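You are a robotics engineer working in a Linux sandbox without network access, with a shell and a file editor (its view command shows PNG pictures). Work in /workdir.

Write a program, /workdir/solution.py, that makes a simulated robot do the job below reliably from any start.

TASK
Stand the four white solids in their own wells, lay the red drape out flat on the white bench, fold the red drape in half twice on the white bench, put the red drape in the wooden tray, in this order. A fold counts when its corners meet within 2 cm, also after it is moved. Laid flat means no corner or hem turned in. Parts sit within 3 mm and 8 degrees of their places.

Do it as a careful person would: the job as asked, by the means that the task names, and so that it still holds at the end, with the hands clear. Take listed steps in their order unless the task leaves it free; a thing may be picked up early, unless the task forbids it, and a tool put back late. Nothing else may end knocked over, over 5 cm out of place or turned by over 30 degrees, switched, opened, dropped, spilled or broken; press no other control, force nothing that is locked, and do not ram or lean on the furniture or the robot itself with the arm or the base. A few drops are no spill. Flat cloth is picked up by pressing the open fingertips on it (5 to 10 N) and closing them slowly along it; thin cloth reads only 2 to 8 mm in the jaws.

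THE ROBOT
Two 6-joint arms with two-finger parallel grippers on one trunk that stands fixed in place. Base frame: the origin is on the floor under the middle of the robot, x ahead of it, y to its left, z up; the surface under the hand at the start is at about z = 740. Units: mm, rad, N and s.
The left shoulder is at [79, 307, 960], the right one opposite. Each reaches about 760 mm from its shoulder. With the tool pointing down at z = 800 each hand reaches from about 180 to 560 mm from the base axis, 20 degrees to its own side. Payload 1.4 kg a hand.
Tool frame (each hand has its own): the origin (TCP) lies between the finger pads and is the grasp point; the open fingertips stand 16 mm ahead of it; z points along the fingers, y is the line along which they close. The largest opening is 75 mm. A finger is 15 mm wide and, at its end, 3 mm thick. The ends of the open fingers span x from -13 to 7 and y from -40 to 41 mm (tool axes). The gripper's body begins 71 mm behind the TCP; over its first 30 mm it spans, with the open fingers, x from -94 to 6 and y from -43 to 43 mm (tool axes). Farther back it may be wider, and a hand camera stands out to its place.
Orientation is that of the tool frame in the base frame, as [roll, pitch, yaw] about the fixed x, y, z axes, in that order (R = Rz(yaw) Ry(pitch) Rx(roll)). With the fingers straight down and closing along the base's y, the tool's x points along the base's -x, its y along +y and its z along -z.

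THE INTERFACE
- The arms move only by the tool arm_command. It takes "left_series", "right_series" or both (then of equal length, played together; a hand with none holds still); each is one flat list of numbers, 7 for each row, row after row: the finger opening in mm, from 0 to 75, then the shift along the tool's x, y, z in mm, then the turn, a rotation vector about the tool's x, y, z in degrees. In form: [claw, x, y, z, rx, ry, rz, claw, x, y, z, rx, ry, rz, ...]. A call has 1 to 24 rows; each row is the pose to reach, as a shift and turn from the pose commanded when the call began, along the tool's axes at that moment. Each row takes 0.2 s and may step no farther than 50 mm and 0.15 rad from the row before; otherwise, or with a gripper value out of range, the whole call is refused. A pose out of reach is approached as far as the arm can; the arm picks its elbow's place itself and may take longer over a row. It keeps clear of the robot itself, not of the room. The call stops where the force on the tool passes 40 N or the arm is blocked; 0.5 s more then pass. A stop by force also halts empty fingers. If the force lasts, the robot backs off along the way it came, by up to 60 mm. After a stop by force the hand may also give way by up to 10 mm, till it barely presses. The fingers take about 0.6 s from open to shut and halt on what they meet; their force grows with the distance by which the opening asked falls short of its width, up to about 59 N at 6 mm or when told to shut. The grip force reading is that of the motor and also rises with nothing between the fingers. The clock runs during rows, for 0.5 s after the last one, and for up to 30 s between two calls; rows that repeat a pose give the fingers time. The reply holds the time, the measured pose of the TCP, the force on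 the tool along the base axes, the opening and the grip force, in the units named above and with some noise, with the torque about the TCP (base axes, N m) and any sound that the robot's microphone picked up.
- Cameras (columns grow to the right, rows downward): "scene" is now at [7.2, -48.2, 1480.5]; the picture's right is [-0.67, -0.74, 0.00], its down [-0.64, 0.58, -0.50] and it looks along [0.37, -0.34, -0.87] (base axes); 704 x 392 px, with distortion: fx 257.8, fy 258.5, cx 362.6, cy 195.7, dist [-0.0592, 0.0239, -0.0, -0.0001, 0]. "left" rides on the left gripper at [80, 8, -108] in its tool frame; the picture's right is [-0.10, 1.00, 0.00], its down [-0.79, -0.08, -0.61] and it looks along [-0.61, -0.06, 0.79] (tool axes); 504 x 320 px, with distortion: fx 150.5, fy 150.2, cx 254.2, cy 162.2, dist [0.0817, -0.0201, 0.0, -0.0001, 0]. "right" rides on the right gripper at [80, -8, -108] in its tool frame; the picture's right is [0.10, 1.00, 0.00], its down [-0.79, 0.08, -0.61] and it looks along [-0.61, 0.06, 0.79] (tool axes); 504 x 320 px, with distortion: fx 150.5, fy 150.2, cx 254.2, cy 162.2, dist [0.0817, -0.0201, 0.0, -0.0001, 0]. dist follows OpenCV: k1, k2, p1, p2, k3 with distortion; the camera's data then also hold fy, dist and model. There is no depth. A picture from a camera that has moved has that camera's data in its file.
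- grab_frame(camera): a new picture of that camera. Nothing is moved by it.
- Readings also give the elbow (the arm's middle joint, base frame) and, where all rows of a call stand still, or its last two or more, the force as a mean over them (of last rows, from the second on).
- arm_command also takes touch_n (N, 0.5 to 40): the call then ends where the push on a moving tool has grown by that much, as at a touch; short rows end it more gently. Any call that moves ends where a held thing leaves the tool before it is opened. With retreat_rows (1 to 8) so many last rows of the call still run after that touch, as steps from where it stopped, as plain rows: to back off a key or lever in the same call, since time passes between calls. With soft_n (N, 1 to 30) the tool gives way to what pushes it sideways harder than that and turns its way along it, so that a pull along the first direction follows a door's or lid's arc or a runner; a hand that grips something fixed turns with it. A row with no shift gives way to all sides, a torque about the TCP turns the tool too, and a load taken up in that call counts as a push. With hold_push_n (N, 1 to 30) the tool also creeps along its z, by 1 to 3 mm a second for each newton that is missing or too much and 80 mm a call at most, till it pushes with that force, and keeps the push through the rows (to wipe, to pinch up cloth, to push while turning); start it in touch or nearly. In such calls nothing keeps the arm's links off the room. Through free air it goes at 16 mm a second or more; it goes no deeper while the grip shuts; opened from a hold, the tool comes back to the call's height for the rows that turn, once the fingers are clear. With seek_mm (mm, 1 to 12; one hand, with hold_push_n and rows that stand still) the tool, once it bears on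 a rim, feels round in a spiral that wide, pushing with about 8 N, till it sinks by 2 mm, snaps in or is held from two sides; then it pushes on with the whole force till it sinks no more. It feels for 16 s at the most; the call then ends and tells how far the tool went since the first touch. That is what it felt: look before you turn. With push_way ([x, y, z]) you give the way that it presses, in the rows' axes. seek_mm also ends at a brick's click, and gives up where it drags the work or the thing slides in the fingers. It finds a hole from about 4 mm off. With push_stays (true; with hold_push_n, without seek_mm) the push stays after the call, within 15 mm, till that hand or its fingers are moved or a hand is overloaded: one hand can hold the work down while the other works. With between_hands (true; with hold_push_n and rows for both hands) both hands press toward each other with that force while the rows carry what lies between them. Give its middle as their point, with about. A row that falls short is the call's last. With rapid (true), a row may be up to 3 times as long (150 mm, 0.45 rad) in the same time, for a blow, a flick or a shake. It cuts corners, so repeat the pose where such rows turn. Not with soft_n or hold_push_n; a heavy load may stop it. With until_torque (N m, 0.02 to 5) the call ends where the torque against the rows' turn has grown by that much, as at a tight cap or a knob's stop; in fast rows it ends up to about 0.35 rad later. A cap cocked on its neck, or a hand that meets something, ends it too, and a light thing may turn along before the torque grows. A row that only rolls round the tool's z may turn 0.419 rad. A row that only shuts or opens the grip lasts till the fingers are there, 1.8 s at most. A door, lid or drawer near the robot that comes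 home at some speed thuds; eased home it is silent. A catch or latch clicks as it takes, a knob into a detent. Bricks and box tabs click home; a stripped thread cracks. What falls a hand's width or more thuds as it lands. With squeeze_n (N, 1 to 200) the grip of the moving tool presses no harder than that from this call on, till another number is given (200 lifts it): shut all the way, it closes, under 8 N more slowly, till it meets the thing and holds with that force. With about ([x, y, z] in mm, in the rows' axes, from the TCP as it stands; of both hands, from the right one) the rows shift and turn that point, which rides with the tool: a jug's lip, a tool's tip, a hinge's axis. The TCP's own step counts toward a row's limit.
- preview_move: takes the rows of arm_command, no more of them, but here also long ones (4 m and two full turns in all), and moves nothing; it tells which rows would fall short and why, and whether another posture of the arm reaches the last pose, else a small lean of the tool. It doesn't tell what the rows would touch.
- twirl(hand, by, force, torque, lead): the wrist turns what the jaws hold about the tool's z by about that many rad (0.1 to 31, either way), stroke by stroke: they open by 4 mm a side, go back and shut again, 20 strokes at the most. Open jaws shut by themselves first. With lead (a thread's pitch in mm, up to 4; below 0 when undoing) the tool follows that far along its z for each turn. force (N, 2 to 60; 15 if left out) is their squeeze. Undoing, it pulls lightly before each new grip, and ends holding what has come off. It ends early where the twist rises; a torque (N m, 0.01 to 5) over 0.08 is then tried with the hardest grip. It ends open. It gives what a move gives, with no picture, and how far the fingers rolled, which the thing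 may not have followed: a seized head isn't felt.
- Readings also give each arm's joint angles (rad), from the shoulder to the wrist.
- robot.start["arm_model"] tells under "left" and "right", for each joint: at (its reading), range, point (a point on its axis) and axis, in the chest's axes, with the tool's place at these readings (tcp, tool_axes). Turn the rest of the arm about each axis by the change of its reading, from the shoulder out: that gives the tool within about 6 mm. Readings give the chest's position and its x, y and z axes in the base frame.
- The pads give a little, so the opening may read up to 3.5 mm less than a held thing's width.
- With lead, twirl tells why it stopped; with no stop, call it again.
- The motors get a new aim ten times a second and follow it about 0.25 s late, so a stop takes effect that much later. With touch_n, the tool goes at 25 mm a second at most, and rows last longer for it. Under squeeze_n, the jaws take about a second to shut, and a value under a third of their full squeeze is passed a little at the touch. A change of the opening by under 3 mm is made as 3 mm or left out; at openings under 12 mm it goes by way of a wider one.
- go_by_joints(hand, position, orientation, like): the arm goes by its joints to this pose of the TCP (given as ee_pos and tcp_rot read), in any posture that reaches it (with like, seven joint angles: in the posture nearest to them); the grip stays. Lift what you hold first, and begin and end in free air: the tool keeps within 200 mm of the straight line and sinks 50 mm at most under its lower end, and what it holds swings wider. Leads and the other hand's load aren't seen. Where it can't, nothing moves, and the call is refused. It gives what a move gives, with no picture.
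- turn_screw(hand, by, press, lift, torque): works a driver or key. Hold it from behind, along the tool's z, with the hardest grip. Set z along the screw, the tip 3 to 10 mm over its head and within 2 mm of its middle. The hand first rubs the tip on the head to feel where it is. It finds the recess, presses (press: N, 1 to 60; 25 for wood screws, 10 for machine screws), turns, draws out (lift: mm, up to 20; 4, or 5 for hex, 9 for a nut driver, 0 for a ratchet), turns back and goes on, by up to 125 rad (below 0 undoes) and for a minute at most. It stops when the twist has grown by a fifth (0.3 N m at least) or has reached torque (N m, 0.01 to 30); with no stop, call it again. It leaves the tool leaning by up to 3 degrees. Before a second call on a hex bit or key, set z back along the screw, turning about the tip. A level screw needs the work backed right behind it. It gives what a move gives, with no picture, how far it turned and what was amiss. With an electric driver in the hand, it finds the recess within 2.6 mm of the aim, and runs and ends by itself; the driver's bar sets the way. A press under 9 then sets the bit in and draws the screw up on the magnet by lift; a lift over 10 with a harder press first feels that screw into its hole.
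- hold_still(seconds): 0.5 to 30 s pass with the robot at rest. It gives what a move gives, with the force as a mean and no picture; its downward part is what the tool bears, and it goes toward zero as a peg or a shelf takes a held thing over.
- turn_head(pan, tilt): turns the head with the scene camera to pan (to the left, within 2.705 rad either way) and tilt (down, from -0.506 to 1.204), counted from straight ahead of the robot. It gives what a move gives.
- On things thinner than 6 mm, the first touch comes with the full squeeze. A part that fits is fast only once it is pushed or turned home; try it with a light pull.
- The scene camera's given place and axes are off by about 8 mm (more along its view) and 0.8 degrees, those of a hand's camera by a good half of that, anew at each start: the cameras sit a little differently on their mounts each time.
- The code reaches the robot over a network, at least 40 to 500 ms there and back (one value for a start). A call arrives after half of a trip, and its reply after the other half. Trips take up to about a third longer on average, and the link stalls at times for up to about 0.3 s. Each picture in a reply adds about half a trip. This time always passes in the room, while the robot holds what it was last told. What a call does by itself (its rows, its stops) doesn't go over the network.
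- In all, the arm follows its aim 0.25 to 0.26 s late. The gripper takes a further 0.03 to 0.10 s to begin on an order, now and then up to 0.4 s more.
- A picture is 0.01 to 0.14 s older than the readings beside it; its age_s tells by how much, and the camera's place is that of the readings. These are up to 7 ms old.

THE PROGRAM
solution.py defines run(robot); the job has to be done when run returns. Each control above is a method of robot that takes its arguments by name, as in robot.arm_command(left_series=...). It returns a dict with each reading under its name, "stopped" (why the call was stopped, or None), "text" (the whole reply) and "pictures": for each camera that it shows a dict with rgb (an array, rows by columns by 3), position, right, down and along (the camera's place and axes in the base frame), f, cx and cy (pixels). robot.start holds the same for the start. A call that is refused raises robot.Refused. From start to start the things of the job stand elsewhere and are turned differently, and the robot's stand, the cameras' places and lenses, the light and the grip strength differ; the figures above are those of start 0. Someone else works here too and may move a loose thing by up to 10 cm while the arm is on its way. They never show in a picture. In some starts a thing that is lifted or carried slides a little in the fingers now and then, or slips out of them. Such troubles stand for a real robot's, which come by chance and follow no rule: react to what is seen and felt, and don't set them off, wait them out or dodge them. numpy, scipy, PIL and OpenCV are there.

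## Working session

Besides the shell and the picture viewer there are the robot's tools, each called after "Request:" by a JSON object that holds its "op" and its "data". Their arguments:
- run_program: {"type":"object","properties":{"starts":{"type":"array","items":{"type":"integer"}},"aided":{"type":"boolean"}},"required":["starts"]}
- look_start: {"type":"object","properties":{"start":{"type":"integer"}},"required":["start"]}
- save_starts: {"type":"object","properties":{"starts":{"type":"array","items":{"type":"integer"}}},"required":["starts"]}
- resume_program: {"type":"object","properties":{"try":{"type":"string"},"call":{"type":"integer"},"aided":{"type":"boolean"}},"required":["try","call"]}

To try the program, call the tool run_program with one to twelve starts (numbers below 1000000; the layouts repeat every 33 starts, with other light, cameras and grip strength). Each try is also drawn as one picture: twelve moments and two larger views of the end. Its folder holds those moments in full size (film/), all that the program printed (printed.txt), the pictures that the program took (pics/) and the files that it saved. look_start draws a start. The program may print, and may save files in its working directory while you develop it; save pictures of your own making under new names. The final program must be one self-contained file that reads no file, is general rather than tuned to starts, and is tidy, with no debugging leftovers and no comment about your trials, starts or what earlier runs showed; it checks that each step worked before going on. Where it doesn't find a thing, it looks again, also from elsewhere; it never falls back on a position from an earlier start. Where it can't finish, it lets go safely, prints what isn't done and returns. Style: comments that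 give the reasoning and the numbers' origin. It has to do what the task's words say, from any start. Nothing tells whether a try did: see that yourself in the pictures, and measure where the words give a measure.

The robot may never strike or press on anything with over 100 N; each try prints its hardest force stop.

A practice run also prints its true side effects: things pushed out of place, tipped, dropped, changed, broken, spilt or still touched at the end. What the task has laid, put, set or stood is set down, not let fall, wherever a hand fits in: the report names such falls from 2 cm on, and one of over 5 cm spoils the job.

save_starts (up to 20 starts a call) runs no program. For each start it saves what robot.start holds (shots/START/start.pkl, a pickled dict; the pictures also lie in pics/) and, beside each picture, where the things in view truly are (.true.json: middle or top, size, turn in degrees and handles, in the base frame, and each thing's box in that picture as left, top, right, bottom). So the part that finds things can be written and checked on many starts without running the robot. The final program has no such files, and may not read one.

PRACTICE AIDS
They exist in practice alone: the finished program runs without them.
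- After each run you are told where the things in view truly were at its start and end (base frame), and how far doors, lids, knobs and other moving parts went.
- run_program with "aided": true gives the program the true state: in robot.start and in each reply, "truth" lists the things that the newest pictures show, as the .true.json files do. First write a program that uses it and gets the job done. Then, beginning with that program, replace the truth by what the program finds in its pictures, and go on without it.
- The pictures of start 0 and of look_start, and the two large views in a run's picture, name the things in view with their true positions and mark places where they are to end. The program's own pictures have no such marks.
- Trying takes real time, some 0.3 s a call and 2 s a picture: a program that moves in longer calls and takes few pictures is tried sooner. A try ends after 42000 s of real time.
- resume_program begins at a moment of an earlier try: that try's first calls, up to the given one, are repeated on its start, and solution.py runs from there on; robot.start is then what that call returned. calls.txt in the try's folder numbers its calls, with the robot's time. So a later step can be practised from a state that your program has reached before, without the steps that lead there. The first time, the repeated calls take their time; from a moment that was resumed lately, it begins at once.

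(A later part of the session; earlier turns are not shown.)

```bash
cd /workdir && cat src/45_find_solids.py src/50_cell.py
```

```text
# -------------------------------------------------------- finding the solids
# White on a white bench, the solids show only by their shading. A pose is
# therefore judged by how well its edges lie along edges in several views.

LEAN_ON_BOARD = np.radians(15)  # the tilt of a solid with one side of its foot on the board


def edge_evidence(view, blur):
    """Per pixel: an edge's doubled direction and clearness, a colour no solid has, free sight."""
    if blur not in view.evidence:
        image = cv2.GaussianBlur(np.log(view.colour + 0.3), (0, 0), blur)
        gx, gy = (cv2.Sobel(image, -1, i, 1 - i, scale=1 / 8) for i in (1, 0))
        xx, yy, xy = (gx * gx).mean(2), (gy * gy).mean(2), (gx * gy).mean(2)
        # Weak edges count as much as strong ones, unless they are grain or a strong one's flank.
        scale = 0.5 * (xx + yy + cv2.GaussianBlur(xx + yy, (0, 0), 2 * blur)) + 0.008 ** 2
        layers = (xx - yy) / scale, 2 * xy / scale, ~view.white, view.open
        view.evidence[blur] = np.float32(np.dstack(layers) * view.open[..., None])
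    return view.evidence[blur]


def seen_edges(solid, view, others, outline_only=False):
    points, along, out = solid.edges(view.p, outline_only) @ solid.R.T
    points += solid.p
    free = (points - view.p) @ view.R[:, 2] > 20
    for other in others:
        free &= ~other.hides(view.p, points)
    return points[free], *view.normals(points[free], along[free], out[free])


def solid_score(solid, views, others=(), shifts=np.zeros((1, 3)), blur=0.6):
    """How well the solid fits at each shift: about 0 by chance, 1 for clear edges all round."""
    total, count = 0.0, 8.0 * len(views)
    for view in views:
        points, _, normal = seen_edges(solid, view, others)
        if len(points):
            uv = view.pixel(np.float32((points - view.p) @ view.R) + np.float32(shifts @ view.R)[:, None])
            evidence = edge_evidence(view, blur)
            on, within = sample(evidence, uv), sample(evidence, uv - np.float32(2.5 * normal))
            nx, ny = normal.T
            total = total + on[..., 0] @ (nx * nx - ny * ny) + on[..., 1] @ (2 * nx * ny)
            total = total - 1.5 * within[..., 2].sum(1)
            count = count + on[..., 3].sum(1)
    return total / count * np.ones(len(shifts))


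def any_edges(solid, view, others, reach):
    """A solid's edge points, their normals in a view, the way to the nearest edges, and weights."""
    points, uv, normal = seen_edges(solid, view, others)
    if len(points):
        distance, strength = view.seek_edges(uv, normal, None, reach)
        yield points, normal, distance, sample(view.open, uv) * strength / (strength + 0.03)


def wood_edges(thing, view, others, reach):
    """Like any_edges, but for the holder or the tray."""
    for match in wood_matches(view, thing, reach):
        points, free = thing.place(match.points), np.ones(len(match.points), bool)
        for other in others:
            free &= ~other.hides(view.p, points)
        yield points, match.normal, -match.misses(), 1.0 * free


def fit_solid(solid, views, others=(), spread=(15, 15, 4, 0, 0, 0.3), reaches=(4, 3, 3, 2, 2, 2),
              axes=np.eye(3), edges=any_edges):
    """The solid drawn onto the nearest edges; spread says how freely it may shift and turn in axes."""
    start, freedom, x = solid, np.kron(np.eye(2), axes) * spread, np.zeros(6)
    for reach in reaches:
        hessian, gradient = np.eye(6), -x
        for view in views:
            for points, normal, distance, weight in edges(solid, view, others, reach):
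                weight = weight / (1 + (3 * distance / reach) ** 2)
                pull = (view.project(points + np.eye(3)[:, None]) - view.project(points)) * normal
                rows = np.hstack([pull.sum(2).T, np.cross(points - solid.p, pull.sum(2).T)]) @ freedom
                hessian += rows.T @ (weight[:, None] * rows)
                gradient = gradient + rows.T @ (weight * distance)
        x = x + np.linalg.solve(hessian, gradient)
        shift, turn = np.split(freedom @ x, 2)
        solid = start.at(start.p + shift, turn_matrix(turn) @ start.R)
    return solid


def refind_wood(thing, view, others):
    """The holder or the tray as a view shows it, also if it was moved; None if it isn't seen."""
    def fitted(p, yaw):
        fit = fit_solid(thing.at(at_height(p, thing.rest_z), rz(yaw)), [view], others,
                        (15, 15, 1, 0.004, 0.004, 0.2), (7, 5, 4, 3, 2, 2), edges=wood_edges)
        _, _, distance, weight = next(wood_edges(fit, view, others, 2))
        uv = seen_edges(fit, view, others, outline_only=True)[1]
        visible = sample(view.open & ~view.red, uv).sum() if len(uv) else 0
        return weight @ (abs(distance) < 1.2) / (visible + 10), fit

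    share, fit = fitted(thing.p, thing.yaw)
    if share < 0.55:
        wood, bare = (from_above(view, mask, thing.rest_z) for mask in (view.wood, view.white))
        wood[norm((MAP - thing.p)[..., :2]) > thing.across * 0.7 + 120] = 0
        found = find_square(thing, wood - bare / 4, -wood)[0]
        again = fitted(found.p, thing.yaw + wrap(found.yaw - thing.yaw, np.pi / 2))
        if again[0] > share + 0.05:
            share, fit = again
    print("   refind", thing.name, "%.2f" % share, miss(fit))  # dev
    return fit if share > 0.33 else None


def resting_turns(shape):
    """The ways that a shape can rest on something level, with the height of its middle."""
    yaws = [0.0] if shape.round else np.radians(np.arange(0, 360 / shape.sides, 15))
    turns = [(rz(yaw), shape.height / 2) for yaw in yaws]
    if shape.height > shape.across:
        turns += [(rz(yaw) @ rx(np.pi / 2), shape.across / 2) for yaw in np.radians(np.arange(0, 180, 15))]
    return turns


def rough_poses(shape, views, centre, radius, floors, others, count=8):
    """The best few resting poses on a 5 mm grid round centre, at those heights above the bench."""
    cells = np.mgrid[-40:41:5, -40:41:5, 0:1].reshape(3, -1).T
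    n = np.ceil((radius - 40) / 85)
    tiles = [t for t in np.mgrid[-n:n + 1, -n:n + 1, 0:1].reshape(3, -1).T * 85 if norm(t) < radius + 30]
    found = []
    for (R, height), tile, floor in itertools.product(resting_turns(shape), tiles, floors):
        # Half the board's thickness is near enough for both the bench and the board.
        solid = shape.at(at_height(centre + tile, BENCH_Z + floor + BOARD.height / 2 + height), R)
        scores = solid_score(solid, views, shifts=cells, blur=1.2)
        for other in others:
            scores -= other.gap(solid.p + cells) < 15
        found += [(scores[i], solid.at(solid.p + cells[i])) for i in np.argsort(-scores)[:3]]
    best = []
    for _, solid in sorted(found, key=lambda pair: -pair[0]):
        if all(norm(solid.p - b.p) > 12 or abs(solid.R[:, 2] @ b.R[:, 2]) < 0.7 for b in best):
            best.append(solid)
            if len(best) == count:
                break
    return best


def fitted_poses(solid, views, others=()):
    """Scored fits that begin at a rough pose, level or leaning any way over the board's edge."""
    fit = fit_solid(solid, views, others)
    fits = [(solid_score(fit, views, others)[0], fit)]
    if solid.R[2, 2] > 0.9 and solid.name != BALL.name:
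        for way in np.radians(np.arange(0, 360, 60)):
            R = turn_matrix(LEAN_ON_BOARD * level(way)) @ solid.R
            leaning = solid.at(solid.p + 0.35 * solid.height * (UP - R[:, 2]), R)
            fit = fit_solid(leaning, views, others, (15, 15, 3, 0.2, 0.2, 0.3))
            if abs(np.arccos(fit.R[2, 2]) - LEAN_ON_BOARD) < np.radians(7):
                fits.append((solid_score(fit, views, others)[0] - 0.02, fit))
    return fits


def find_solids(shapes, views, centre, radius, floors, others):
    """The best set of poses, one for each shape and none inside another, with their scores."""
    options = []
    for shape in shapes:
        rough = rough_poses(shape, views, centre, radius, floors, others)
        options.append([max(fitted_poses(r, views, others), key=lambda pair: pair[0]) for r in rough])

    def merit(choice):
        clashes = sum(norm(a[1].p - b[1].p) < 40 for a, b in itertools.combinations(choice, 2))
        return sum(score for score, _ in choice) - clashes

    return max(itertools.product(*options), key=merit)
# ------------------------------------------------------------------- survey

LEANS = sorted(np.radians(np.arange(-55, 56, 5)), key=abs)
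EASY = 0.25  # the least ease at which a grip is tried


def find_bench(views, middle, yaws):
    """The bench's top, searched for round a guess of its middle."""
    cells = np.mgrid[-90:91:5, -210:211:5, 0:1].reshape(3, -1).T
    best = -np.inf, None
    for yaw in yaws:
        bench, shifts = BENCH.at(at_height(middle, BENCH.p[2]), rz(yaw)), cells @ rz(yaw).T
        scores = solid_score(bench, views, shifts=shifts, blur=1.2)
        if scores.max() > best[0]:
            best = scores.max(), bench.at(bench.p + shifts[scores.argmax()])
    return fit_solid(best[1], views, spread=(15, 15, 0, 0, 0, 0.05), reaches=(2, 2))


def find_furnishing(view):
    """The holder, the tray and the board in a scene view; None for what it doesn't show."""
    wood, bare = (from_above(view, m, HOLDER.p[2]) for m in (view.wood, view.white & (view.grey > 0.45)))
    holder, holder_seen = find_square(HOLDER, wood - bare, bare - 2 * wood)
    wood[holder.gap(MAP + holder.p * UP) < 30] = 0
    tray, tray_seen = find_square(TRAY, wood - bare / 2, -wood)
    blue = from_above(view, view.blue, BOARD.p[2])
    board, board_seen = find_square(BOARD, blue, -blue)
    # The robot may hide most of the tray, and the solids half of the board.
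    return (holder if holder_seen > 0.5 else None, tray if tray_seen > 0.04 else None,
            board if board_seen > 0.15 else None)


def find_heap(view):
    """A box round the drape, as an obstacle; None if the view doesn't show it."""
    red = np.uint8(from_above(view, view.red, BENCH_Z + 15) > 0.5)
    count, labels, stats, _ = cv2.connectedComponentsWithStats(cv2.morphologyEx(red, cv2.MORPH_OPEN, disc(3)))
    if count < 2:
        return None
    cells = MAP[labels == 1 + stats[1:, cv2.CC_STAT_AREA].argmax()]
    middle, (across, length), angle = cv2.minAreaRect(cells[:, :2].copy())
    # Its skirts are low, so the box is a little smaller than its outline.
    box = Prism("drape", 4, 0.85 * across, 65.0, top=65.0, length=0.85 * length)
    return box.at(at_height(middle, box.rest_z), rz(np.radians(angle)))


def room_round(thing, others):
    """The least gap, seen from above, between a thing and the others; below zero where they overlap."""
    def beyond(a, b):
        return (((b.place(b.corners) - a.p) @ a.R @ a.faces.T).min(0) - a.depths).max()

    return min(max(beyond(thing, other), beyond(other, thing)) for other in others)


def spread_out(arm, poses, count):
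    """So many of the poses, as unlike in their joint angles as can be, in a short order."""
    joints = np.array([arm.joints(*pose) for pose in poses]).reshape(-1, 6)
    weighted = joints * [1.5, 1, 1, 1, 1, 0.7]
    chosen = [0][:len(poses)]
    while len(chosen) < min(count, len(poses)):
        chosen.append(norm(weighted[:, None] - weighted[chosen]).min(1).argmax())
    return [poses[i] for i in sorted(chosen, key=lambda i: joints[i, 5], reverse=arm.aim[5] > 0)]


class Handle:
    """A grip on the holder or the tray: the fingertips' place and the hand's yaw in the thing's axes."""

    def __init__(self, point, yaw, width):
        self.point, self.yaw, self.width, self.opening = point, yaw, width, width + 24

    def pose(self, thing, lean):
        R = tool_turn(thing.yaw + self.yaw, lean)
        return thing.place(self.point) - TIP * R[2, 2] * UP, R


class Cell(Rig):
    """The robot with its cameras, and what it knows of the bench."""

    def __init__(self, robot):
        super().__init__(robot)
        self.cameras = {arm: Camera(arm.hand, robot.start, arm) for arm in self.arms}
        self.cameras[None] = Camera("scene", robot.start)
        self.holder = self.tray = self.board = self.bench = self.heap = None
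        self.solids, self.seated, self.vacated = {}, set(), []
        self.homes = {}  # where the things stood that have been shifted out of the way
        self.first_glance = None
        self.chance = np.random.default_rng(0)

    def look(self, arm=None):
        """A view from an arm's hand, or from the head."""
        camera = self.cameras[arm]
        return View(camera, self.robot.grab_frame(camera=camera.name)["pictures"][camera.name])

    def wall_gap(self, centres, radii):
        """Clearance of balls from the bench's back edge, where the wall is."""
        return (self.bench.across / 2 - (centres - self.bench.p) @ self.bench.R[:, 0] - radii).min()

    def edge_gap(self, points):
        """How far points lie inside the bench's outline."""
        return (self.bench.depths - (points - self.bench.p) @ self.bench.R @ self.bench.faces.T).min(-1)

    def nearest_arm(self, p):
        return min(self.arms, key=lambda arm: norm(p - arm.shoulder))

    def obstacles(self, but=None):
        things = [self.holder, self.tray, self.board, self.heap, *self.solids.values()]
        return [thing for thing in things if thing and (not but or thing.name != but.name)]

    def ease(self, arm, p, R, balls, obstacles):
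        """The least margin of a pose and of the way up from it: 0 for none, near 1 for ample."""
        if R[2, 2] > -0.4 or norm(p - arm.shoulder) > 780:
            return -9.0
        margin = arm.leeway(p, R) / 0.2
        if margin > 0:
            centres, radii = p + balls[:, :3] @ R.T, balls[:, 3]
            # The farther back on the hand, the less exactly its place is known.
            ample = 6 + 0.08 * norm(balls[:, :3])
            margin = min(1.0, margin, arm.leeway(p + LIFT * UP, R) / 0.2, self.wall_gap(centres, radii) / 40,
                         ((centres[:, 2] - BENCH_Z - radii) / ample).min())
            for thing in obstacles:
                gap = ((thing.gap(centres) - radii) / ample).min()
                margin = min(margin, 0.8 + gap / 5 if thing is self.heap else gap)  # the drape may be brushed
        # Of equals, take an upright hand with its wrist little rolled.
        return margin - 0.3 * (1 + R[2, 2]) - 0.02 * abs(arm.joints(p, R)[5])

    def viewpoints(self, arm, target, nearest, count):
        """Poses in free air that show target above the fingertips, from as near as the arm gets."""
        azimuth, poses = heading(target - arm.shoulder), []
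        for distance in np.linspace(nearest, 480, 1500):
            lean, slant, roll, aside, more = self.chance.uniform(
                [-0.15, -0.45, -1.5, -0.2, 0], [0.75, 0.45, 1.5, 0.2, 70])
            R = rz(azimuth) @ ry(-lean) @ rx(slant) @ tool_turn(roll)
            p = target - R @ ((distance + more) * unit([-0.29, aside, 1]) + self.cameras[arm].mount[0])
            centres, radii = p + OPEN_HAND[:, :3] @ R.T, OPEN_HAND[:, 3]
            if ((centres[:, 2] - radii).min() > CLEAR_Z and self.wall_gap(centres, radii) > 90
                    and arm.leeway(p, R) > 0.1):
                poses.append((p, R))
                if len(poses) == 5 * count:
                    break
        return spread_out(arm, poses, count)

    def inspect(self, arm, target, nearest, count):
        """Views of target from several sides."""
        views = []
        self.park([other for other in self.arms if other is not arm])
        for pose in self.viewpoints(arm, target, nearest, count):
            try:
                self.travel(arm, *pose, claw=OPEN, rest=3)
            except Stopped as trouble:
                print(f"Looking from where the {arm.hand} arm stopped: {trouble}")
            views.append(self.look(arm))
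        return views

    def overview(self):
        """Scene views, with the head turned if need be, till holder, tray and board are found."""
        pan, tilt = self.robot.start["head pan, tilt"]
        views, things = [], [None] * 3
        for turn in (0.0, 0.45, -0.45):
            if turn:
                self.note(self.robot.turn_head(pan=pan + turn, tilt=tilt))
            views.append(self.look())
            things = [old or new for old, new in zip(things, find_furnishing(views[-1]))]
            if all(things):
                self.holder, self.tray, self.board = things
                return views
        raise Failed("the holder, the tray and the parts board are not all to be seen")

    def survey(self):
        """Find the furnishing and calibrate the cameras and arms on it."""
        self.park(self.arms)
        views = self.overview()
        self.holder = with_wells_turned_right(self.holder, views)
        # The board and the tray stand toward the bench's two ends, along its front.
        back = heading(self.board.p - self.tray.p) - np.pi / 2
        self.bench = find_bench(views, (self.board.p + self.tray.p) / 2 + 190 * level(back),
                                back + np.radians(np.arange(-22, 22)))
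        for arm in (self.right, self.left):
            targets = sorted([(self.holder.p, 230), (self.tray.p, 340)],
                             key=lambda target: norm(target[0] - arm.shoulder))
            for target, count in zip(targets, (5, 4)):
                views += self.inspect(arm, *target, count)
        calibrate(views, [self.holder, self.tray])
        self.bench = find_bench(views, self.bench.p, self.bench.yaw + np.radians([-1, 0, 1]))
        self.first_glance = self.glance()

    def refind(self, thing, view, hiding=()):
        """Take the holder's or the tray's pose from a view, if that shows it."""
        seated = [self.solids[name] for name in self.seated]
        found = refind_wood(thing, view, seated + list(hiding))
        if found:
            self.note_moved(thing, found)
        return bool(found)

    def note_moved(self, thing, to):
        for name in self.seated if thing is self.holder else ():
            self.solids[name] = self.solids[name].within(thing.p, thing.R).carried_by(to.p, to.R)
        thing.p, thing.R = to.p, to.R

    def glance(self):
        """A view from the head with the arms out of the way; notes what has been moved."""
        self.park(self.arms)
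        view = self.look()
        self.heap = find_heap(view)
        for thing in (self.holder, self.tray):
            found = refind_wood(thing, view, [self.solids[name] for name in self.seated])
            if found and norm(found.p - thing.p) > 12:
                self.note_moved(thing, found)
        return view

    def neighbours(self, thing):
        """What stays where it is when the holder or the tray is shifted."""
        return [other for other in self.obstacles(but=thing) if thing.gap(at_height(other.p, thing.p[2])) > 0]

    def handles(self, thing):
        """Where the holder or the tray can be gripped, in its own axes: fingertip place, yaw, width."""
        sides = np.arange(4) * np.pi / 2
        if thing is self.tray:
            walls = [(rz(side) @ [along, 137, -2], side, 5.0) for side in sides for along in range(-105, 106, 35)]
        else:
            # The wall between an empty well and the outside, or a seated solid that can't turn in its well.
            walls = [(centre + rz(side) @ [0, 29, -10], side, 16.0)
                     for name, (centre, _) in WELLS.items() if name not in self.seated
                     for side in sides if centre @ rz(side)[:, 1] > 0]
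            walls += [(WELLS[shape.name][0] + 10 * UP, yaw, shape.across)
                      for shape in (CUBE, HEXAGON) if shape.name in self.seated
                      for yaw in np.arange(shape.sides // 2) * 2 * np.pi / shape.sides]
        return [Handle(point, yaw + flip, width) for point, yaw, width in walls for flip in (0, np.pi)]

    def shift_plan(self, thing, goal):
        """The ease, arm, handle and lean of the easiest way to slide the holder or the tray to goal."""
        best, fixed = (-np.inf,), self.neighbours(thing)
        for arm, handle in itertools.product(self.arms, self.handles(thing)):
            balls = hand_balls(handle.opening)
            balls = balls[balls[:, 2] < 0]  # the fingertips go into the thing
            near = [other for other in self.obstacles() if other is thing or other.gap(thing.place(handle.point)) > 0]
            lever = norm(np.cross(thing.R @ handle.point, unit(goal.p - thing.p)))
            for lean in LEANS:
                ease = np.inf
                for body, obstacles in ((thing, near), (goal, fixed), (goal.at((thing.p + goal.p) / 2), fixed)):
                    if ease > best[0]:
                        ease = min(ease, self.ease(arm, *handle.pose(body, lean), balls, obstacles) - lever / 600)
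                best = max(best, (ease, arm, handle, lean), key=first)
        return best

    def shift(self, thing, goal):
        """Slide the holder or the tray along the bench to goal."""
        self.homes.setdefault(thing.name, thing.at(thing.p))
        for _ in range(5):
            if norm(thing.p - goal.p) < 12 and abs(wrap(thing.yaw - goal.yaw)) < 0.15:
                return
            ease, arm, handle, lean = self.shift_plan(thing, goal)
            print("shift", thing.name, (goal.p - thing.p)[:2], round(np.degrees(wrap(goal.yaw - thing.yaw))), "%.2f" % ease, arm.hand, handle.point, handle.width, round(np.degrees(lean)), "call", SPY[0].calls)  # dev
            if ease < -0.1:
                break
            try:
                self.slide(thing, goal, arm, handle, lean)
            except Stopped as trouble:
                print(f"Shifting the {thing.name} was stopped: {trouble}")
                self.let_go([arm], handle.opening)
                self.glance()
        raise Failed(f"the {thing.name} could not be shifted")

    def slide(self, thing, goal, arm, handle, lean):
        """One try at shifting; it ends early if the thing is not where it was."""
        self.park([other for other in self.arms if other is not arm])
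        self.travel(arm, *handle.pose(thing.raised(LIFT), lean), claw=handle.opening, rest=3)
        before = thing.p
        if not self.refind(thing, self.look(arm)) or norm(thing.p - before) > 20:
            self.refind(thing, self.glance())
            if norm(thing.p - before) > 12:
                return
            self.travel(arm, *handle.pose(thing.raised(LIFT), lean), rest=0)
        self.move(arm, *handle.pose(thing.raised(28), lean), step=15)
        self.settle([arm])
        self.move(arm, *handle.pose(thing, lean), step=6, rest=1)
        self.stay([arm], 4, claw=0.0)
        print("   width", arm.width)  # dev
        if abs(arm.width - handle.width) < 3 + 0.3 * handle.width:
            held = thing.within(*arm.pose)
            self.move(arm, *handle.pose(goal.raised(1), lean), step=8)
            self.settle([arm], within=6)
            if arm.width > handle.width / 4:
                self.note_moved(thing, goal.at(at_height(held.carried_by(*arm.pose).p, thing.p[2])))
        self.let_go([arm], handle.opening - 8)
        if not self.refind(thing, self.look(arm)):
            self.refind(thing, self.glance())
```

```bash
cd /workdir && cat src/65_room.py src/70_see_drape.py src/75_hands.py
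```

```text
# ---------------------------------------------------------------- making room

DRAPE = 395.0  # the side of the square drape
SHEET = Prism("drape", 4, DRAPE, 0.1)
PINCH_REACH = 662.0  # from a shoulder to a corner; farther out the hand's camera meets the bench
HIDDEN_X = 190.0     # nearer than this, the robot's plate hides the bench from the head
ROOM = 30.0          # wanted round the flat drape, which lands within 20 mm of its aim


def pinched(margin, ample):
    """A cost that is zero for an ample margin, 1 for none and infinite for less."""
    return np.inf if margin < 0 else max(0.0, 1 - margin / ample) ** 2


def site_cost(cell, site):
    """How bad a place is for the flat drape; its x axis is the way in which the drape is drawn out."""
    corners = site.place(site.corners[:4])
    reaches = norm((corners - np.repeat([cell.left.shoulder, cell.right.shoulder], 2, 0))[:, :2])
    cost = pinched(PINCH_REACH - reaches.max(), 70) + pinched(corners[:, 0].min() - HIDDEN_X, 30)
    if cost == np.inf:
        return cost
    beside_holder = room_round(site, [cell.holder]) - ROOM / 2
    # The tray is easy to shift; the filled holder is left alone if at all possible.
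    return (cost + pinched(cell.edge_gap(corners).min() - 8, ROOM) + pinched(cell.wall_gap(corners, 0) - 40, ROOM)
            + pinched(room_round(site, [cell.board]) - 8, ROOM) + 1.5 * site.yaw ** 2
            + min(pinched(beside_holder, 40), 1.5 + abs(beside_holder) / 25)
            + max(0.0, ROOM - room_round(site, [cell.tray])) / 300)


def free_places(cell, thing, within):
    """The poses on the bench to which the holder or the tray can slide straight, the nearest first."""
    steps = np.arange(-15, 16) * within / 15
    turns = (0.0, wrap(cell.bench.yaw - thing.yaw, np.pi / 2))[:1 + (thing is cell.tray)]
    others = cell.neighbours(thing)
    least = min(8.0, room_round(thing, others) - 1)
    for x, y, turn in sorted(itertools.product(steps, steps, turns), key=lambda m: np.hypot(*m[:2]) + 150 * abs(m[2])):
        way = [thing.at(thing.p + [t * x, t * y, 0], rz(t * turn) @ thing.R) for t in (1, 0.75, 0.5, 0.25)]
        corners = way[0].place(thing.corners)
        if (cell.edge_gap(corners).min() > -10 and cell.wall_gap(corners, 0) > 20
                and all(room_round(pose, others) > least for pose in way)):
            yield way[0]


def nearest_place(cell, thing, within, suits):
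    """The nearest free place that suits and to which a hand can bring the thing, or None."""
    if suits(thing):
        return thing
    tried = []
    for goal in free_places(cell, thing, within):
        if all(norm(goal.p - p) > within / 8 for p in tried) and suits(goal):
            if cell.shift_plan(thing, goal)[0] > 0:
                return goal
            tried.append(goal.p)
            if len(tried) == 6:
                break
    return None


def plan_site(cell):
    """Where to lay the drape out, and where the holder and the tray must stand for that."""
    sites = [SHEET.at([x, y, BENCH_Z], rz(np.radians(yaw)))
             for x, y, yaw in itertools.product(range(390, 521, 10), range(-450, 451, 10), range(-30, 31, 5))]
    tried = []
    for cost, site in sorted(((site_cost(cell, site), site) for site in sites), key=first):
        if cost == np.inf:
            break
        if all(norm(site.p - p) > 15 for p in tried):
            tried.append(site.p)
            goals = {thing: nearest_place(cell, thing, within, lambda goal: room_round(goal, [site]) > least(goal))
                     for thing, within, least in ((cell.holder, 180, lambda goal: ROOM / (1 + (goal is cell.holder))),
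                                                  (cell.tray, 240, lambda goal: ROOM - 5))}
            if all(goals.values()):
                print("site", site.p[:2], round(np.degrees(site.yaw)), "%.2f" % cost, len(tried), [(goal.p - thing.p)[:2] for thing, goal in goals.items()])  # dev
                return site, goals
    raise Failed("there is no room to lay the drape out")


def clear_site(cell, site):
    """The site if it is still free, else a new one, with the holder and the tray shifted off it."""
    if site and room_round(site, [cell.holder, cell.tray]) > 5:
        return site
    site, goals = plan_site(cell)
    for thing, goal in goals.items():
        cell.shift(thing, goal)
    return site
# ---------------------------------------------------------- seeing the drape

CLOTH_Z = BENCH_Z + 1.5
OUTLINE_STEP = 2.0
ZOOM = 3  # outlines are traced in a picture enlarged so many times


def cloth_mask(view):
    """The drape in the enlarged picture, cut where its colour is half blended with the ground's."""
    # This mix of the colours is near zero for white, grey, wood and blue alike.
    redness = view.colour @ np.float32([1, -2, 1])
    core = cv2.morphologyEx(np.uint8(view.red & (redness > 0.05)), cv2.MORPH_OPEN, disc(1))
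    share = redness / np.maximum(cv2.dilate(cv2.blur(redness, (3, 3)), disc(2)), 0.05)
    share = np.maximum(share * cv2.dilate(core, disc(2)), cv2.erode(core, disc(1)))
    return np.uint8(cv2.resize(share, None, fx=ZOOM, fy=ZOOM, interpolation=cv2.INTER_LINEAR) > 0.5)


def fit_line(points):
    """A point on the best line, its direction from the first point on, and the scatter about it."""
    middle = points.mean(0)
    _, spread, axes = np.linalg.svd(points - middle, full_matrices=False)
    return middle, axes[0] * np.sign(axes[0] @ (points[-1] - points[0])), spread[1] / len(points) ** 0.5


def crossing(one, other):
    """Where two fitted lines meet."""
    return one[0] + one[1] * np.linalg.lstsq(np.array([one[1], -other[1]]).T, other[0] - one[0], rcond=None)[0][0]


class Tip:
    """A place where an outline juts out, with the two edges that lead away from it."""

    def __init__(self, outline, index):
        self.index = index
        runs = [outline.run(index, way * DRAPE) for way in (1, -1)]
        # The picture's blur rounds off the first few millimetres.
        lines = [fit_line(run[3:22]) for run in runs]
        _, self.hems, scatters = zip(*lines)
        self.angle = np.arccos(np.clip(np.dot(*self.hems), -1, 1))
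        self.bluntness = norm(crossing(*lines) - runs[0][0])
        self.p = crossing(*lines) if self.bluntness < 7 else runs[0][0]
        self.scatter = max(scatters)
        self.lengths = [self.smooth_length(run) for run in runs]
        inside = self.p + np.mgrid[8:41:4, 8:41:4].reshape(2, -1).T @ np.array(self.hems)
        self.roughness = np.log(sample(outline.view.grey, outline.view.project(inside)) + 0.02).std()
        doubts = [(self.angle - np.pi / 2) / 0.2, self.bluntness / 10, self.scatter / 1.0, self.roughness / 0.1,
                  60 / sum(self.lengths)]
        self.cornerness = 1 / (1 + np.square(doubts).sum() ** 2)

    @staticmethod
    def smooth_length(run):
        """How far an edge goes on without a kink."""
        ways = unit(run[10:] - run[3:-7])
        kinks = np.append((ways[7:] * ways[:-7]).sum(1) < np.cos(0.4), True)
        return (kinks.argmax() + 12) * OUTLINE_STEP


class Outline:
    """The drape's outline in a view, as points on the bench, anticlockwise."""

    def __init__(self, view):
        self.view = view
        contours = cv2.findContours(cloth_mask(view), cv2.RETR_EXTERNAL, cv2.CHAIN_APPROX_NONE)[0]
        contour = max(contours, key=cv2.contourArea, default=())
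        if len(contour) < 60 * ZOOM:
            raise Failed("the drape is not to be seen")
        points = view.on_plane((contour[:, 0] + 0.5) / ZOOM - 0.5, CLOTH_Z)
        points = np.clip(np.mean([np.roll(points, k, 0) for k in range(-2, 3)], 0), -1200, 1200)
        area = cv2.contourArea(np.float32(points[:, :2]), oriented=True)
        points, self.area = points[::1 if area > 0 else -1], abs(area)
        way = np.cumsum(norm(points - np.roll(points, 1, 0)))
        stops = np.arange(0, way[-1], OUTLINE_STEP)
        self.points = np.array([np.interp(stops, way, k, period=way[-1]) for k in points.T]).T

    def run(self, index, length):
        """The points from index on for so many mm, clockwise if that is below zero."""
        steps = np.sign(length) * np.arange(abs(length) / OUTLINE_STEP)
        return self.points[(index + steps.astype(int)) % len(self.points)]

    def tips(self):
        ahead, behind = (unit(np.roll(self.points, k, 0) - self.points) for k in (-9, 9))
        turn = np.arctan2(np.cross(ahead, behind)[:, 2], -(ahead * behind).sum(1))
        sharpest = turn >= np.max([np.roll(turn, k) for k in range(-9, 10)], 0)
        seen = sample(cv2.erode(self.view.open, disc(2)), self.view.project(self.points)) > 0
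        return [Tip(self, i) for i in np.flatnonzero(sharpest & seen & (turn > 0.45))]

    def bare(self):
        """The points that have the bench beside them, not a hand or its shadow on the cloth."""
        out = np.cross(unit(np.roll(self.points, -3, 0) - np.roll(self.points, 3, 0)), UP)
        return self.points[sample(self.view.open & self.view.white, self.view.project(self.points + 10 * out)) > 0]

    def agreement(self, view, place):
        """How well another view agrees on the cloth round a place: its overlap over the union."""
        spots = at_height(place, CLOTH_Z) + np.mgrid[-90:91:6, -90:91:6, 0:1].reshape(3, -1).T
        (was, seen), (is_red, free) = (sample(np.dstack([v.red, v.open]), v.project(spots)).T for v in (self.view, view))
        return ((was & is_red & seen & free).sum() + 1) / (((was | is_red) & seen & free).sum() + 1)

    def corner_near(self, guess, within):
        tips = [tip for tip in self.tips() if norm(tip.p - guess) < within and abs(tip.angle - np.pi / 2) < 0.5]
        if not tips:
            raise Failed("a corner of the drape does not lie where it should")
        return min(tips, key=lambda tip: norm(tip.p - guess) / within - tip.cornerness).p


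class Quad:
    """Four corners fitted to an outline, anticlockwise from the far left one as seen along yaw."""

    def __init__(self, outline, yaw):
        self.outline = outline
        box = cv2.boxPoints(cv2.minAreaRect(np.float32(outline.points[:, :2])))
        ways = sorted(box - box.mean(0), key=lambda way: (heading(way) - yaw) % (2 * np.pi))
        # Each corner is the point that lies farthest out between the box's two sides there.
        ends = [(outline.points[:, :2] @ (unit(way - ways[i - 1]) + unit(way - ways[i - 3]))).argmax()
                for i, way in enumerate(ways)]
        runs = [outline.run(a, max(30, (b - a) % len(outline.points)) * OUTLINE_STEP)
                for a, b in zip(ends, np.roll(ends, -1))]
        self.corners = np.array([crossing(fit_line(runs[i - 1][-60:-8]), fit_line(runs[i][8:60])) for i in range(4)])
        sides = np.roll(self.corners, -1, 0) - self.corners
        self.p, self.lengths, self.out = self.corners.mean(0), norm(sides), np.cross(unit(sides), UP)
        self.middles = self.corners + sides / 2
        self.blunt = cdist(self.corners, outline.points).min(1)
        self.waves = np.array([abs((run[8:-8] - corner) @ out).max()
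                               for run, corner, out in zip(runs, self.corners, self.out)])
        print("   quad", self.p[:2], "len", self.lengths, "blunt", self.blunt, "waves", self.waves, "area %.3f" % (outline.area / DRAPE ** 2))  # dev
# -------------------------------------------------------- handling the drape

FINGERTIP = np.array([0.0, 0.0, TIP])
TIP_HALF = 7.0  # half the length of a fingertip's end
PRESS = 7.0  # N
TIPPED = 0.033  # rad; the outer finger stands 2 mm lower, so that no hem gets under it
SPAN = 58.0  # the opening: one finger on the cloth, the other on the bench beside it
EMPTY = 0.6  # shut fingers read 0 mm, with one layer between them 1.4 mm or more


class Pinch:
    """Where the two fingertips come down. The inner one stays; the outer one shoves a pleat against it."""

    def __init__(self, inner, way, merit=0.0):
        self.inner, self.way, self.merit = at_height(inner, BENCH_Z), way, merit
        self.p, self.outer = self.inner - SPAN / 2 * way, self.inner - SPAN * way
        self.yaw = heading(way) + np.pi / 2


def tip_pinches(point, hems, across, bite=20.0):
    """Ways to pinch a tip of the cloth; it hangs best from fingers that close across the lifted edge."""
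    middle = unit(hems[0] + hems[1])
    # From here on the cloth is wide enough for a fingertip that is a few millimetres off.
    base = point + min(14 / norm(np.cross(middle, hems[0])), 30) * middle
    ways = [rz(skew) @ middle for skew in np.radians(np.arange(-45, 46, 15))]
    return [Pinch(base + bite * way, way, 0.2 * way @ across) for way in ways]


class Grip:
    """A way for an arm to stand on a pinch."""

    def __init__(self, arm, pinch, yaw, lean):
        self.arm, self.pinch, self.yaw, self.lean = arm, pinch, yaw, lean
        self.R = turn_matrix(TIPPED * np.cross(pinch.way, UP)) @ tool_turn(yaw, lean)
        self.merit = pinch.merit - 0.3 * lean ** 2
        self.q = arm.joints(*self.pose())

    def pose(self, height=0.0, shut=False):
        """The tool's pose with the lowest corners of its fingertips so high over the bench."""
        lowest = FINGERTIP - [TIP_HALF * np.clip(8 * self.R[2, 0], -1, 1), 0, 0]
        middle = (self.pinch.inner if shut else self.pinch.p) - self.R @ FINGERTIP
        return at_height(middle, BENCH_Z + height - self.R[2] @ lowest), self.R


def resampled(points, count):
    """So many points at even steps along a broken line, its first point left out."""
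    return spread_over(points, count, np.cumsum(np.append(0, norm(np.diff(points, axis=0)) + 1e-6)))


def give_way(wishes, tilts):
    """Tilt hands about their fingertips ({arm: (place, turn)}) no more than reach and the other arm demand.

    The search begins at tilts, a rotation vector for each hand. Gives the new
    tilts, the joint angles by hand, and by how much the worst margin falls short.
    """
    def poses(x):
        turns = [turn_matrix(tilt) @ R for tilt, (_, R) in zip(x.reshape(-1, 3), wishes.values())]
        return {arm: (tip - R @ FINGERTIP, R) for R, (arm, (tip, _)) in zip(turns, wishes.items())}

    def joints(x):
        return {arm.hand: arm.joints(*pose) for arm, pose in poses(x).items()}

    def lacks(x):
        margins = [arm.leeways(*pose) - 0.1 for arm, pose in poses(x).items()]
        if len(wishes) == 2:
            margins.append([(arms_gap(**joints(x)) - ARMS_APART) / 150])
        return np.maximum(-np.concatenate(margins), 0)

    def residuals(x):
        # A twist about the vertical wrinkles the cloth more than a tilt does.
        return np.concatenate([x * np.tile([1, 1, 1.5], len(wishes)), 0.7 * (x - tilts), 15 * lacks(x)])

    if tilts.any() or lacks(tilts).any():
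        tilts = least_squares(lambda x: residuals(x - 1), tilts + 1, diff_step=2e-3, ftol=1e-2, xtol=1e-3,
                              x_scale=0.1, max_nfev=25).x.round(3) - 1
    return tilts, joints(tilts), lacks(tilts).max()


def fingertips(pose):
    return pose[0] + pose[1] @ FINGERTIP


class Hands:
    """Pinching, carrying and releasing cloth."""

    def __init__(self, cell):
        self.cell = cell
        self.held = {}     # the grip of each arm that holds cloth
        self.bearing = {}  # the turn that is wished for its hand
        self.tilt = {}     # and how that has given way

    def obstacles(self):
        """What the hands must keep clear of; of the tray, only its walls."""
        tray = self.cell.tray
        walls = [TRAY_WALL.at(tray.place(136 * level(side)), tray.R @ rz(side)) for side in np.arange(4) * np.pi / 2]
        return walls + [thing for thing in self.cell.obstacles(but=SHEET) if thing is not tray]

    def grips(self, arm, pinches):
        """The grips of an arm on any of the pinches that are within its reach, the best first."""
        grips, obstacles, balls = [], self.obstacles(), hand_balls(SPAN)
        balls = balls[balls[:, 2] < 0]  # the fingertips are meant to touch the bench
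        pinches = [pinch for pinch in pinches if min(
            thing.gap(np.linspace(pinch.outer, pinch.inner, 4) + 6 * UP).min() for thing in obstacles) > 9]
        for pinch, flip in itertools.product(pinches, (0, np.pi)):
            azimuth = heading(pinch.p - arm.shoulder)
            for lean in LEANS:
                grip = Grip(arm, pinch, azimuth + wrap(pinch.yaw + flip - azimuth), lean)
                ease = self.cell.ease(arm, *grip.pose(), balls, obstacles)
                grip.merit += min(ease, 0.45) - 0.03 * abs(grip.yaw - azimuth)
                grips += [grip] * bool(ease > 0.05)
        return sorted(grips, key=lambda grip: -grip.merit)

    def pair(self, for_left, for_right):
        """The best grips of both hands, on their choices of pinches, that keep the arms apart, or None."""
        lefts = self.grips(self.cell.left, for_left)
        pairs = itertools.product(lefts, lefts and self.grips(self.cell.right, for_right))
        for pair in sorted(pairs, key=lambda pair: -pair[0].merit - pair[1].merit)[:8000]:
            if arms_gap(pair[0].q, pair[1].q) > ARMS_APART:
                return pair
        return None

    def approach(self, grips, outline):
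        """Bring the hands over their pinches, and see that the drape still lies as in outline."""
        cell = self.cell
        cell.travel_all({grip.arm: grip.pose(LIFT) for grip in grips}, claw=SPAN, rest=0)
        cell.play({grip.arm: grip.arm.line(*grip.pose(40), 20) for grip in grips})
        for grip in grips:
            share = outline.agreement(cell.look(grip.arm), grip.pinch.p)
            print("   agreement %.2f" % share, grip.arm.hand, grip.pinch.inner[:2], np.degrees([grip.yaw, grip.lean]).round(), "%.2f" % grip.merit)  # dev
            if share < 0.7:
                raise Moved("the drape no longer lies where it was seen")

    def pinch(self, grips, rows=10):
        """Press the open fingertips down, close them slowly and lift them a little."""
        cell, arms = self.cell, [grip.arm for grip in grips]
        cell.play({grip.arm: grip.arm.line(*grip.pose(25), 20, rows=3) for grip in grips}, claw=SPAN)
        cell.settle(arms, tries=2)
        cell.play({grip.arm: grip.arm.line(*grip.pose(), 6) for grip in grips}, rest=0)
        cell.stay(arms, 3, push=-PRESS * UP)
        for arm in arms: print("   pressed", arm.hand, arm.pose[0] - arm.goal[0], arm.force)  # dev
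        for grip in grips:
            self.held[grip.arm], self.bearing[grip.arm], self.tilt[grip.arm] = grip, grip.R, np.zeros(3)
        cell.play({grip.arm: grip.arm.line(*grip.pose(shut=True), rows=rows) for grip in grips},
                  push=-PRESS * UP, claw=0.0)
        for arm in arms: print("   shut", arm.hand, arm.pose[0] - arm.goal[0], arm.force)  # dev
        cell.play({grip.arm: grip.arm.line(*grip.pose(15, shut=True), 7) for grip in grips})
        print("   widths", [arm.width for arm in arms], "call", SPY[0].calls)  # dev

    def take(self, grips, outline):
        self.approach(grips, outline)
        self.pinch(grips)
        if any(grip.arm.width < EMPTY for grip in grips):
            raise Moved("the fingers got no cloth")

    def carry(self, ways, turn=np.eye(3), step=25.0, **options):
        """Take the fingertips along broken lines ({arm: points}) while the hands turn by a matrix, or each by its own.

        Cloth doesn't mind a twist, so the hands give way as far as the arms need it.
        """
        lines = {arm: [fingertips(arm.goal), *points] for arm, points in ways.items()}
        count = int(max(norm(np.diff(line, axis=0)).sum() for line in lines.values()) / step) + 1
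        wishes = []
        for arm, line in lines.items():
            vector = turn_vector(turn[arm] if isinstance(turn, dict) else turn)
            turns = [turn_matrix(t * vector) @ self.bearing[arm] for t in np.arange(1, count + 1) / count]
            self.bearing[arm] = turns[-1]
            wishes.append(zip(resampled(line, count), turns))
        paths = {arm: [] for arm in ways}
        worst, t0 = 0, time.time()  # dev
        for row in zip(*wishes):
            tilts, joints, _ = give_way(dict(zip(ways, row)), np.concatenate([self.tilt[arm] for arm in ways]))
            worst = max(worst, _)  # dev
            for arm, tilt in zip(ways, tilts.reshape(-1, 3)):
                self.tilt[arm] = tilt
                paths[arm].append(joints[arm.hand])
        if tilts.any(): print("   lack %.2f" % worst, np.degrees(tilts).round(), "%.1f s" % (time.time() - t0))  # dev
        self.cell.play(paths, **options)
        if any(arm.claw == 0 and arm.width < EMPTY for arm in ways):
            raise Failed("the drape has slipped from the fingers")

    def abreast(self, frame, span, *stations):
        """Ways for both hands, span apart, through stations (x, z) of a frame."""
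        return {arm: [frame.place(np.array([x, side * span / 2, z])) for x, z in stations]
                for arm, side in zip(self.cell.arms, (1, -1))}

    def release(self, toward, opening=50.0):
        """Open toward one side only, so that the finger that bears on the cloth doesn't drag it; then rise."""
        paths, middle = {}, np.mean([arm.goal[0] for arm in self.held], 0)
        for arm in self.held:
            p, R = arm.goal
            out = opening / 2 * R[:, 1] * np.sign(R[:, 1] @ (toward + 0.5 * unit(p - middle)))
            paths[arm] = arm.line(p + out + 2 * max(0.0, -out[2]) * UP, rows=5)
        self.cell.play(paths, claw=opening)
        self.carry({arm: [fingertips(arm.goal) + LIFT * UP] for arm in self.held}, step=12)
        self.held = {}

    def give_up(self, site):
        """After a mishap: lower what is still held onto the site, and get the hands clear."""
        cell = self.cell
        self.held = {arm: grip for arm, grip in self.held.items() if arm.claw == 0 and arm.width > EMPTY}
        idle = [arm for arm in cell.arms if arm not in self.held]
        if idle:
            cell.let_go(idle, SPAN)
            cell.park(idle)
        if self.held:
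            tips = {arm: fingertips(arm.goal) for arm in self.held}
            middle = np.mean(list(tips.values()), 0)
            # Cloth that hangs is brought over the site first; cloth that lies is left there.
            way = (site.p - middle) * [1, 1, 0] * (middle[2] > CLEAR_Z)
            self.carry({arm: [tip + way, at_height(tip + way, BENCH_Z + 25)] for arm, tip in tips.items()}, step=20)
            self.release(site.R[:, 0])

    def stretch(self, most):
        """Draw the hands apart till the cloth between them is taut; gives their distance."""
        left, right = arms = self.cell.arms
        while True:
            ends = [fingertips(arm.goal) for arm in arms]
            asked, span = norm(ends[0] - ends[1]), norm(fingertips(left.pose) - fingertips(right.pose))
            if asked - span > 14 or asked > most:
                print("   stretch %.0f %.0f" % (asked, span))  # dev
                return span
            out = 12 * unit(ends[0] - ends[1])
            self.carry({left: [ends[0] + out], right: [ends[1] - out]})
```

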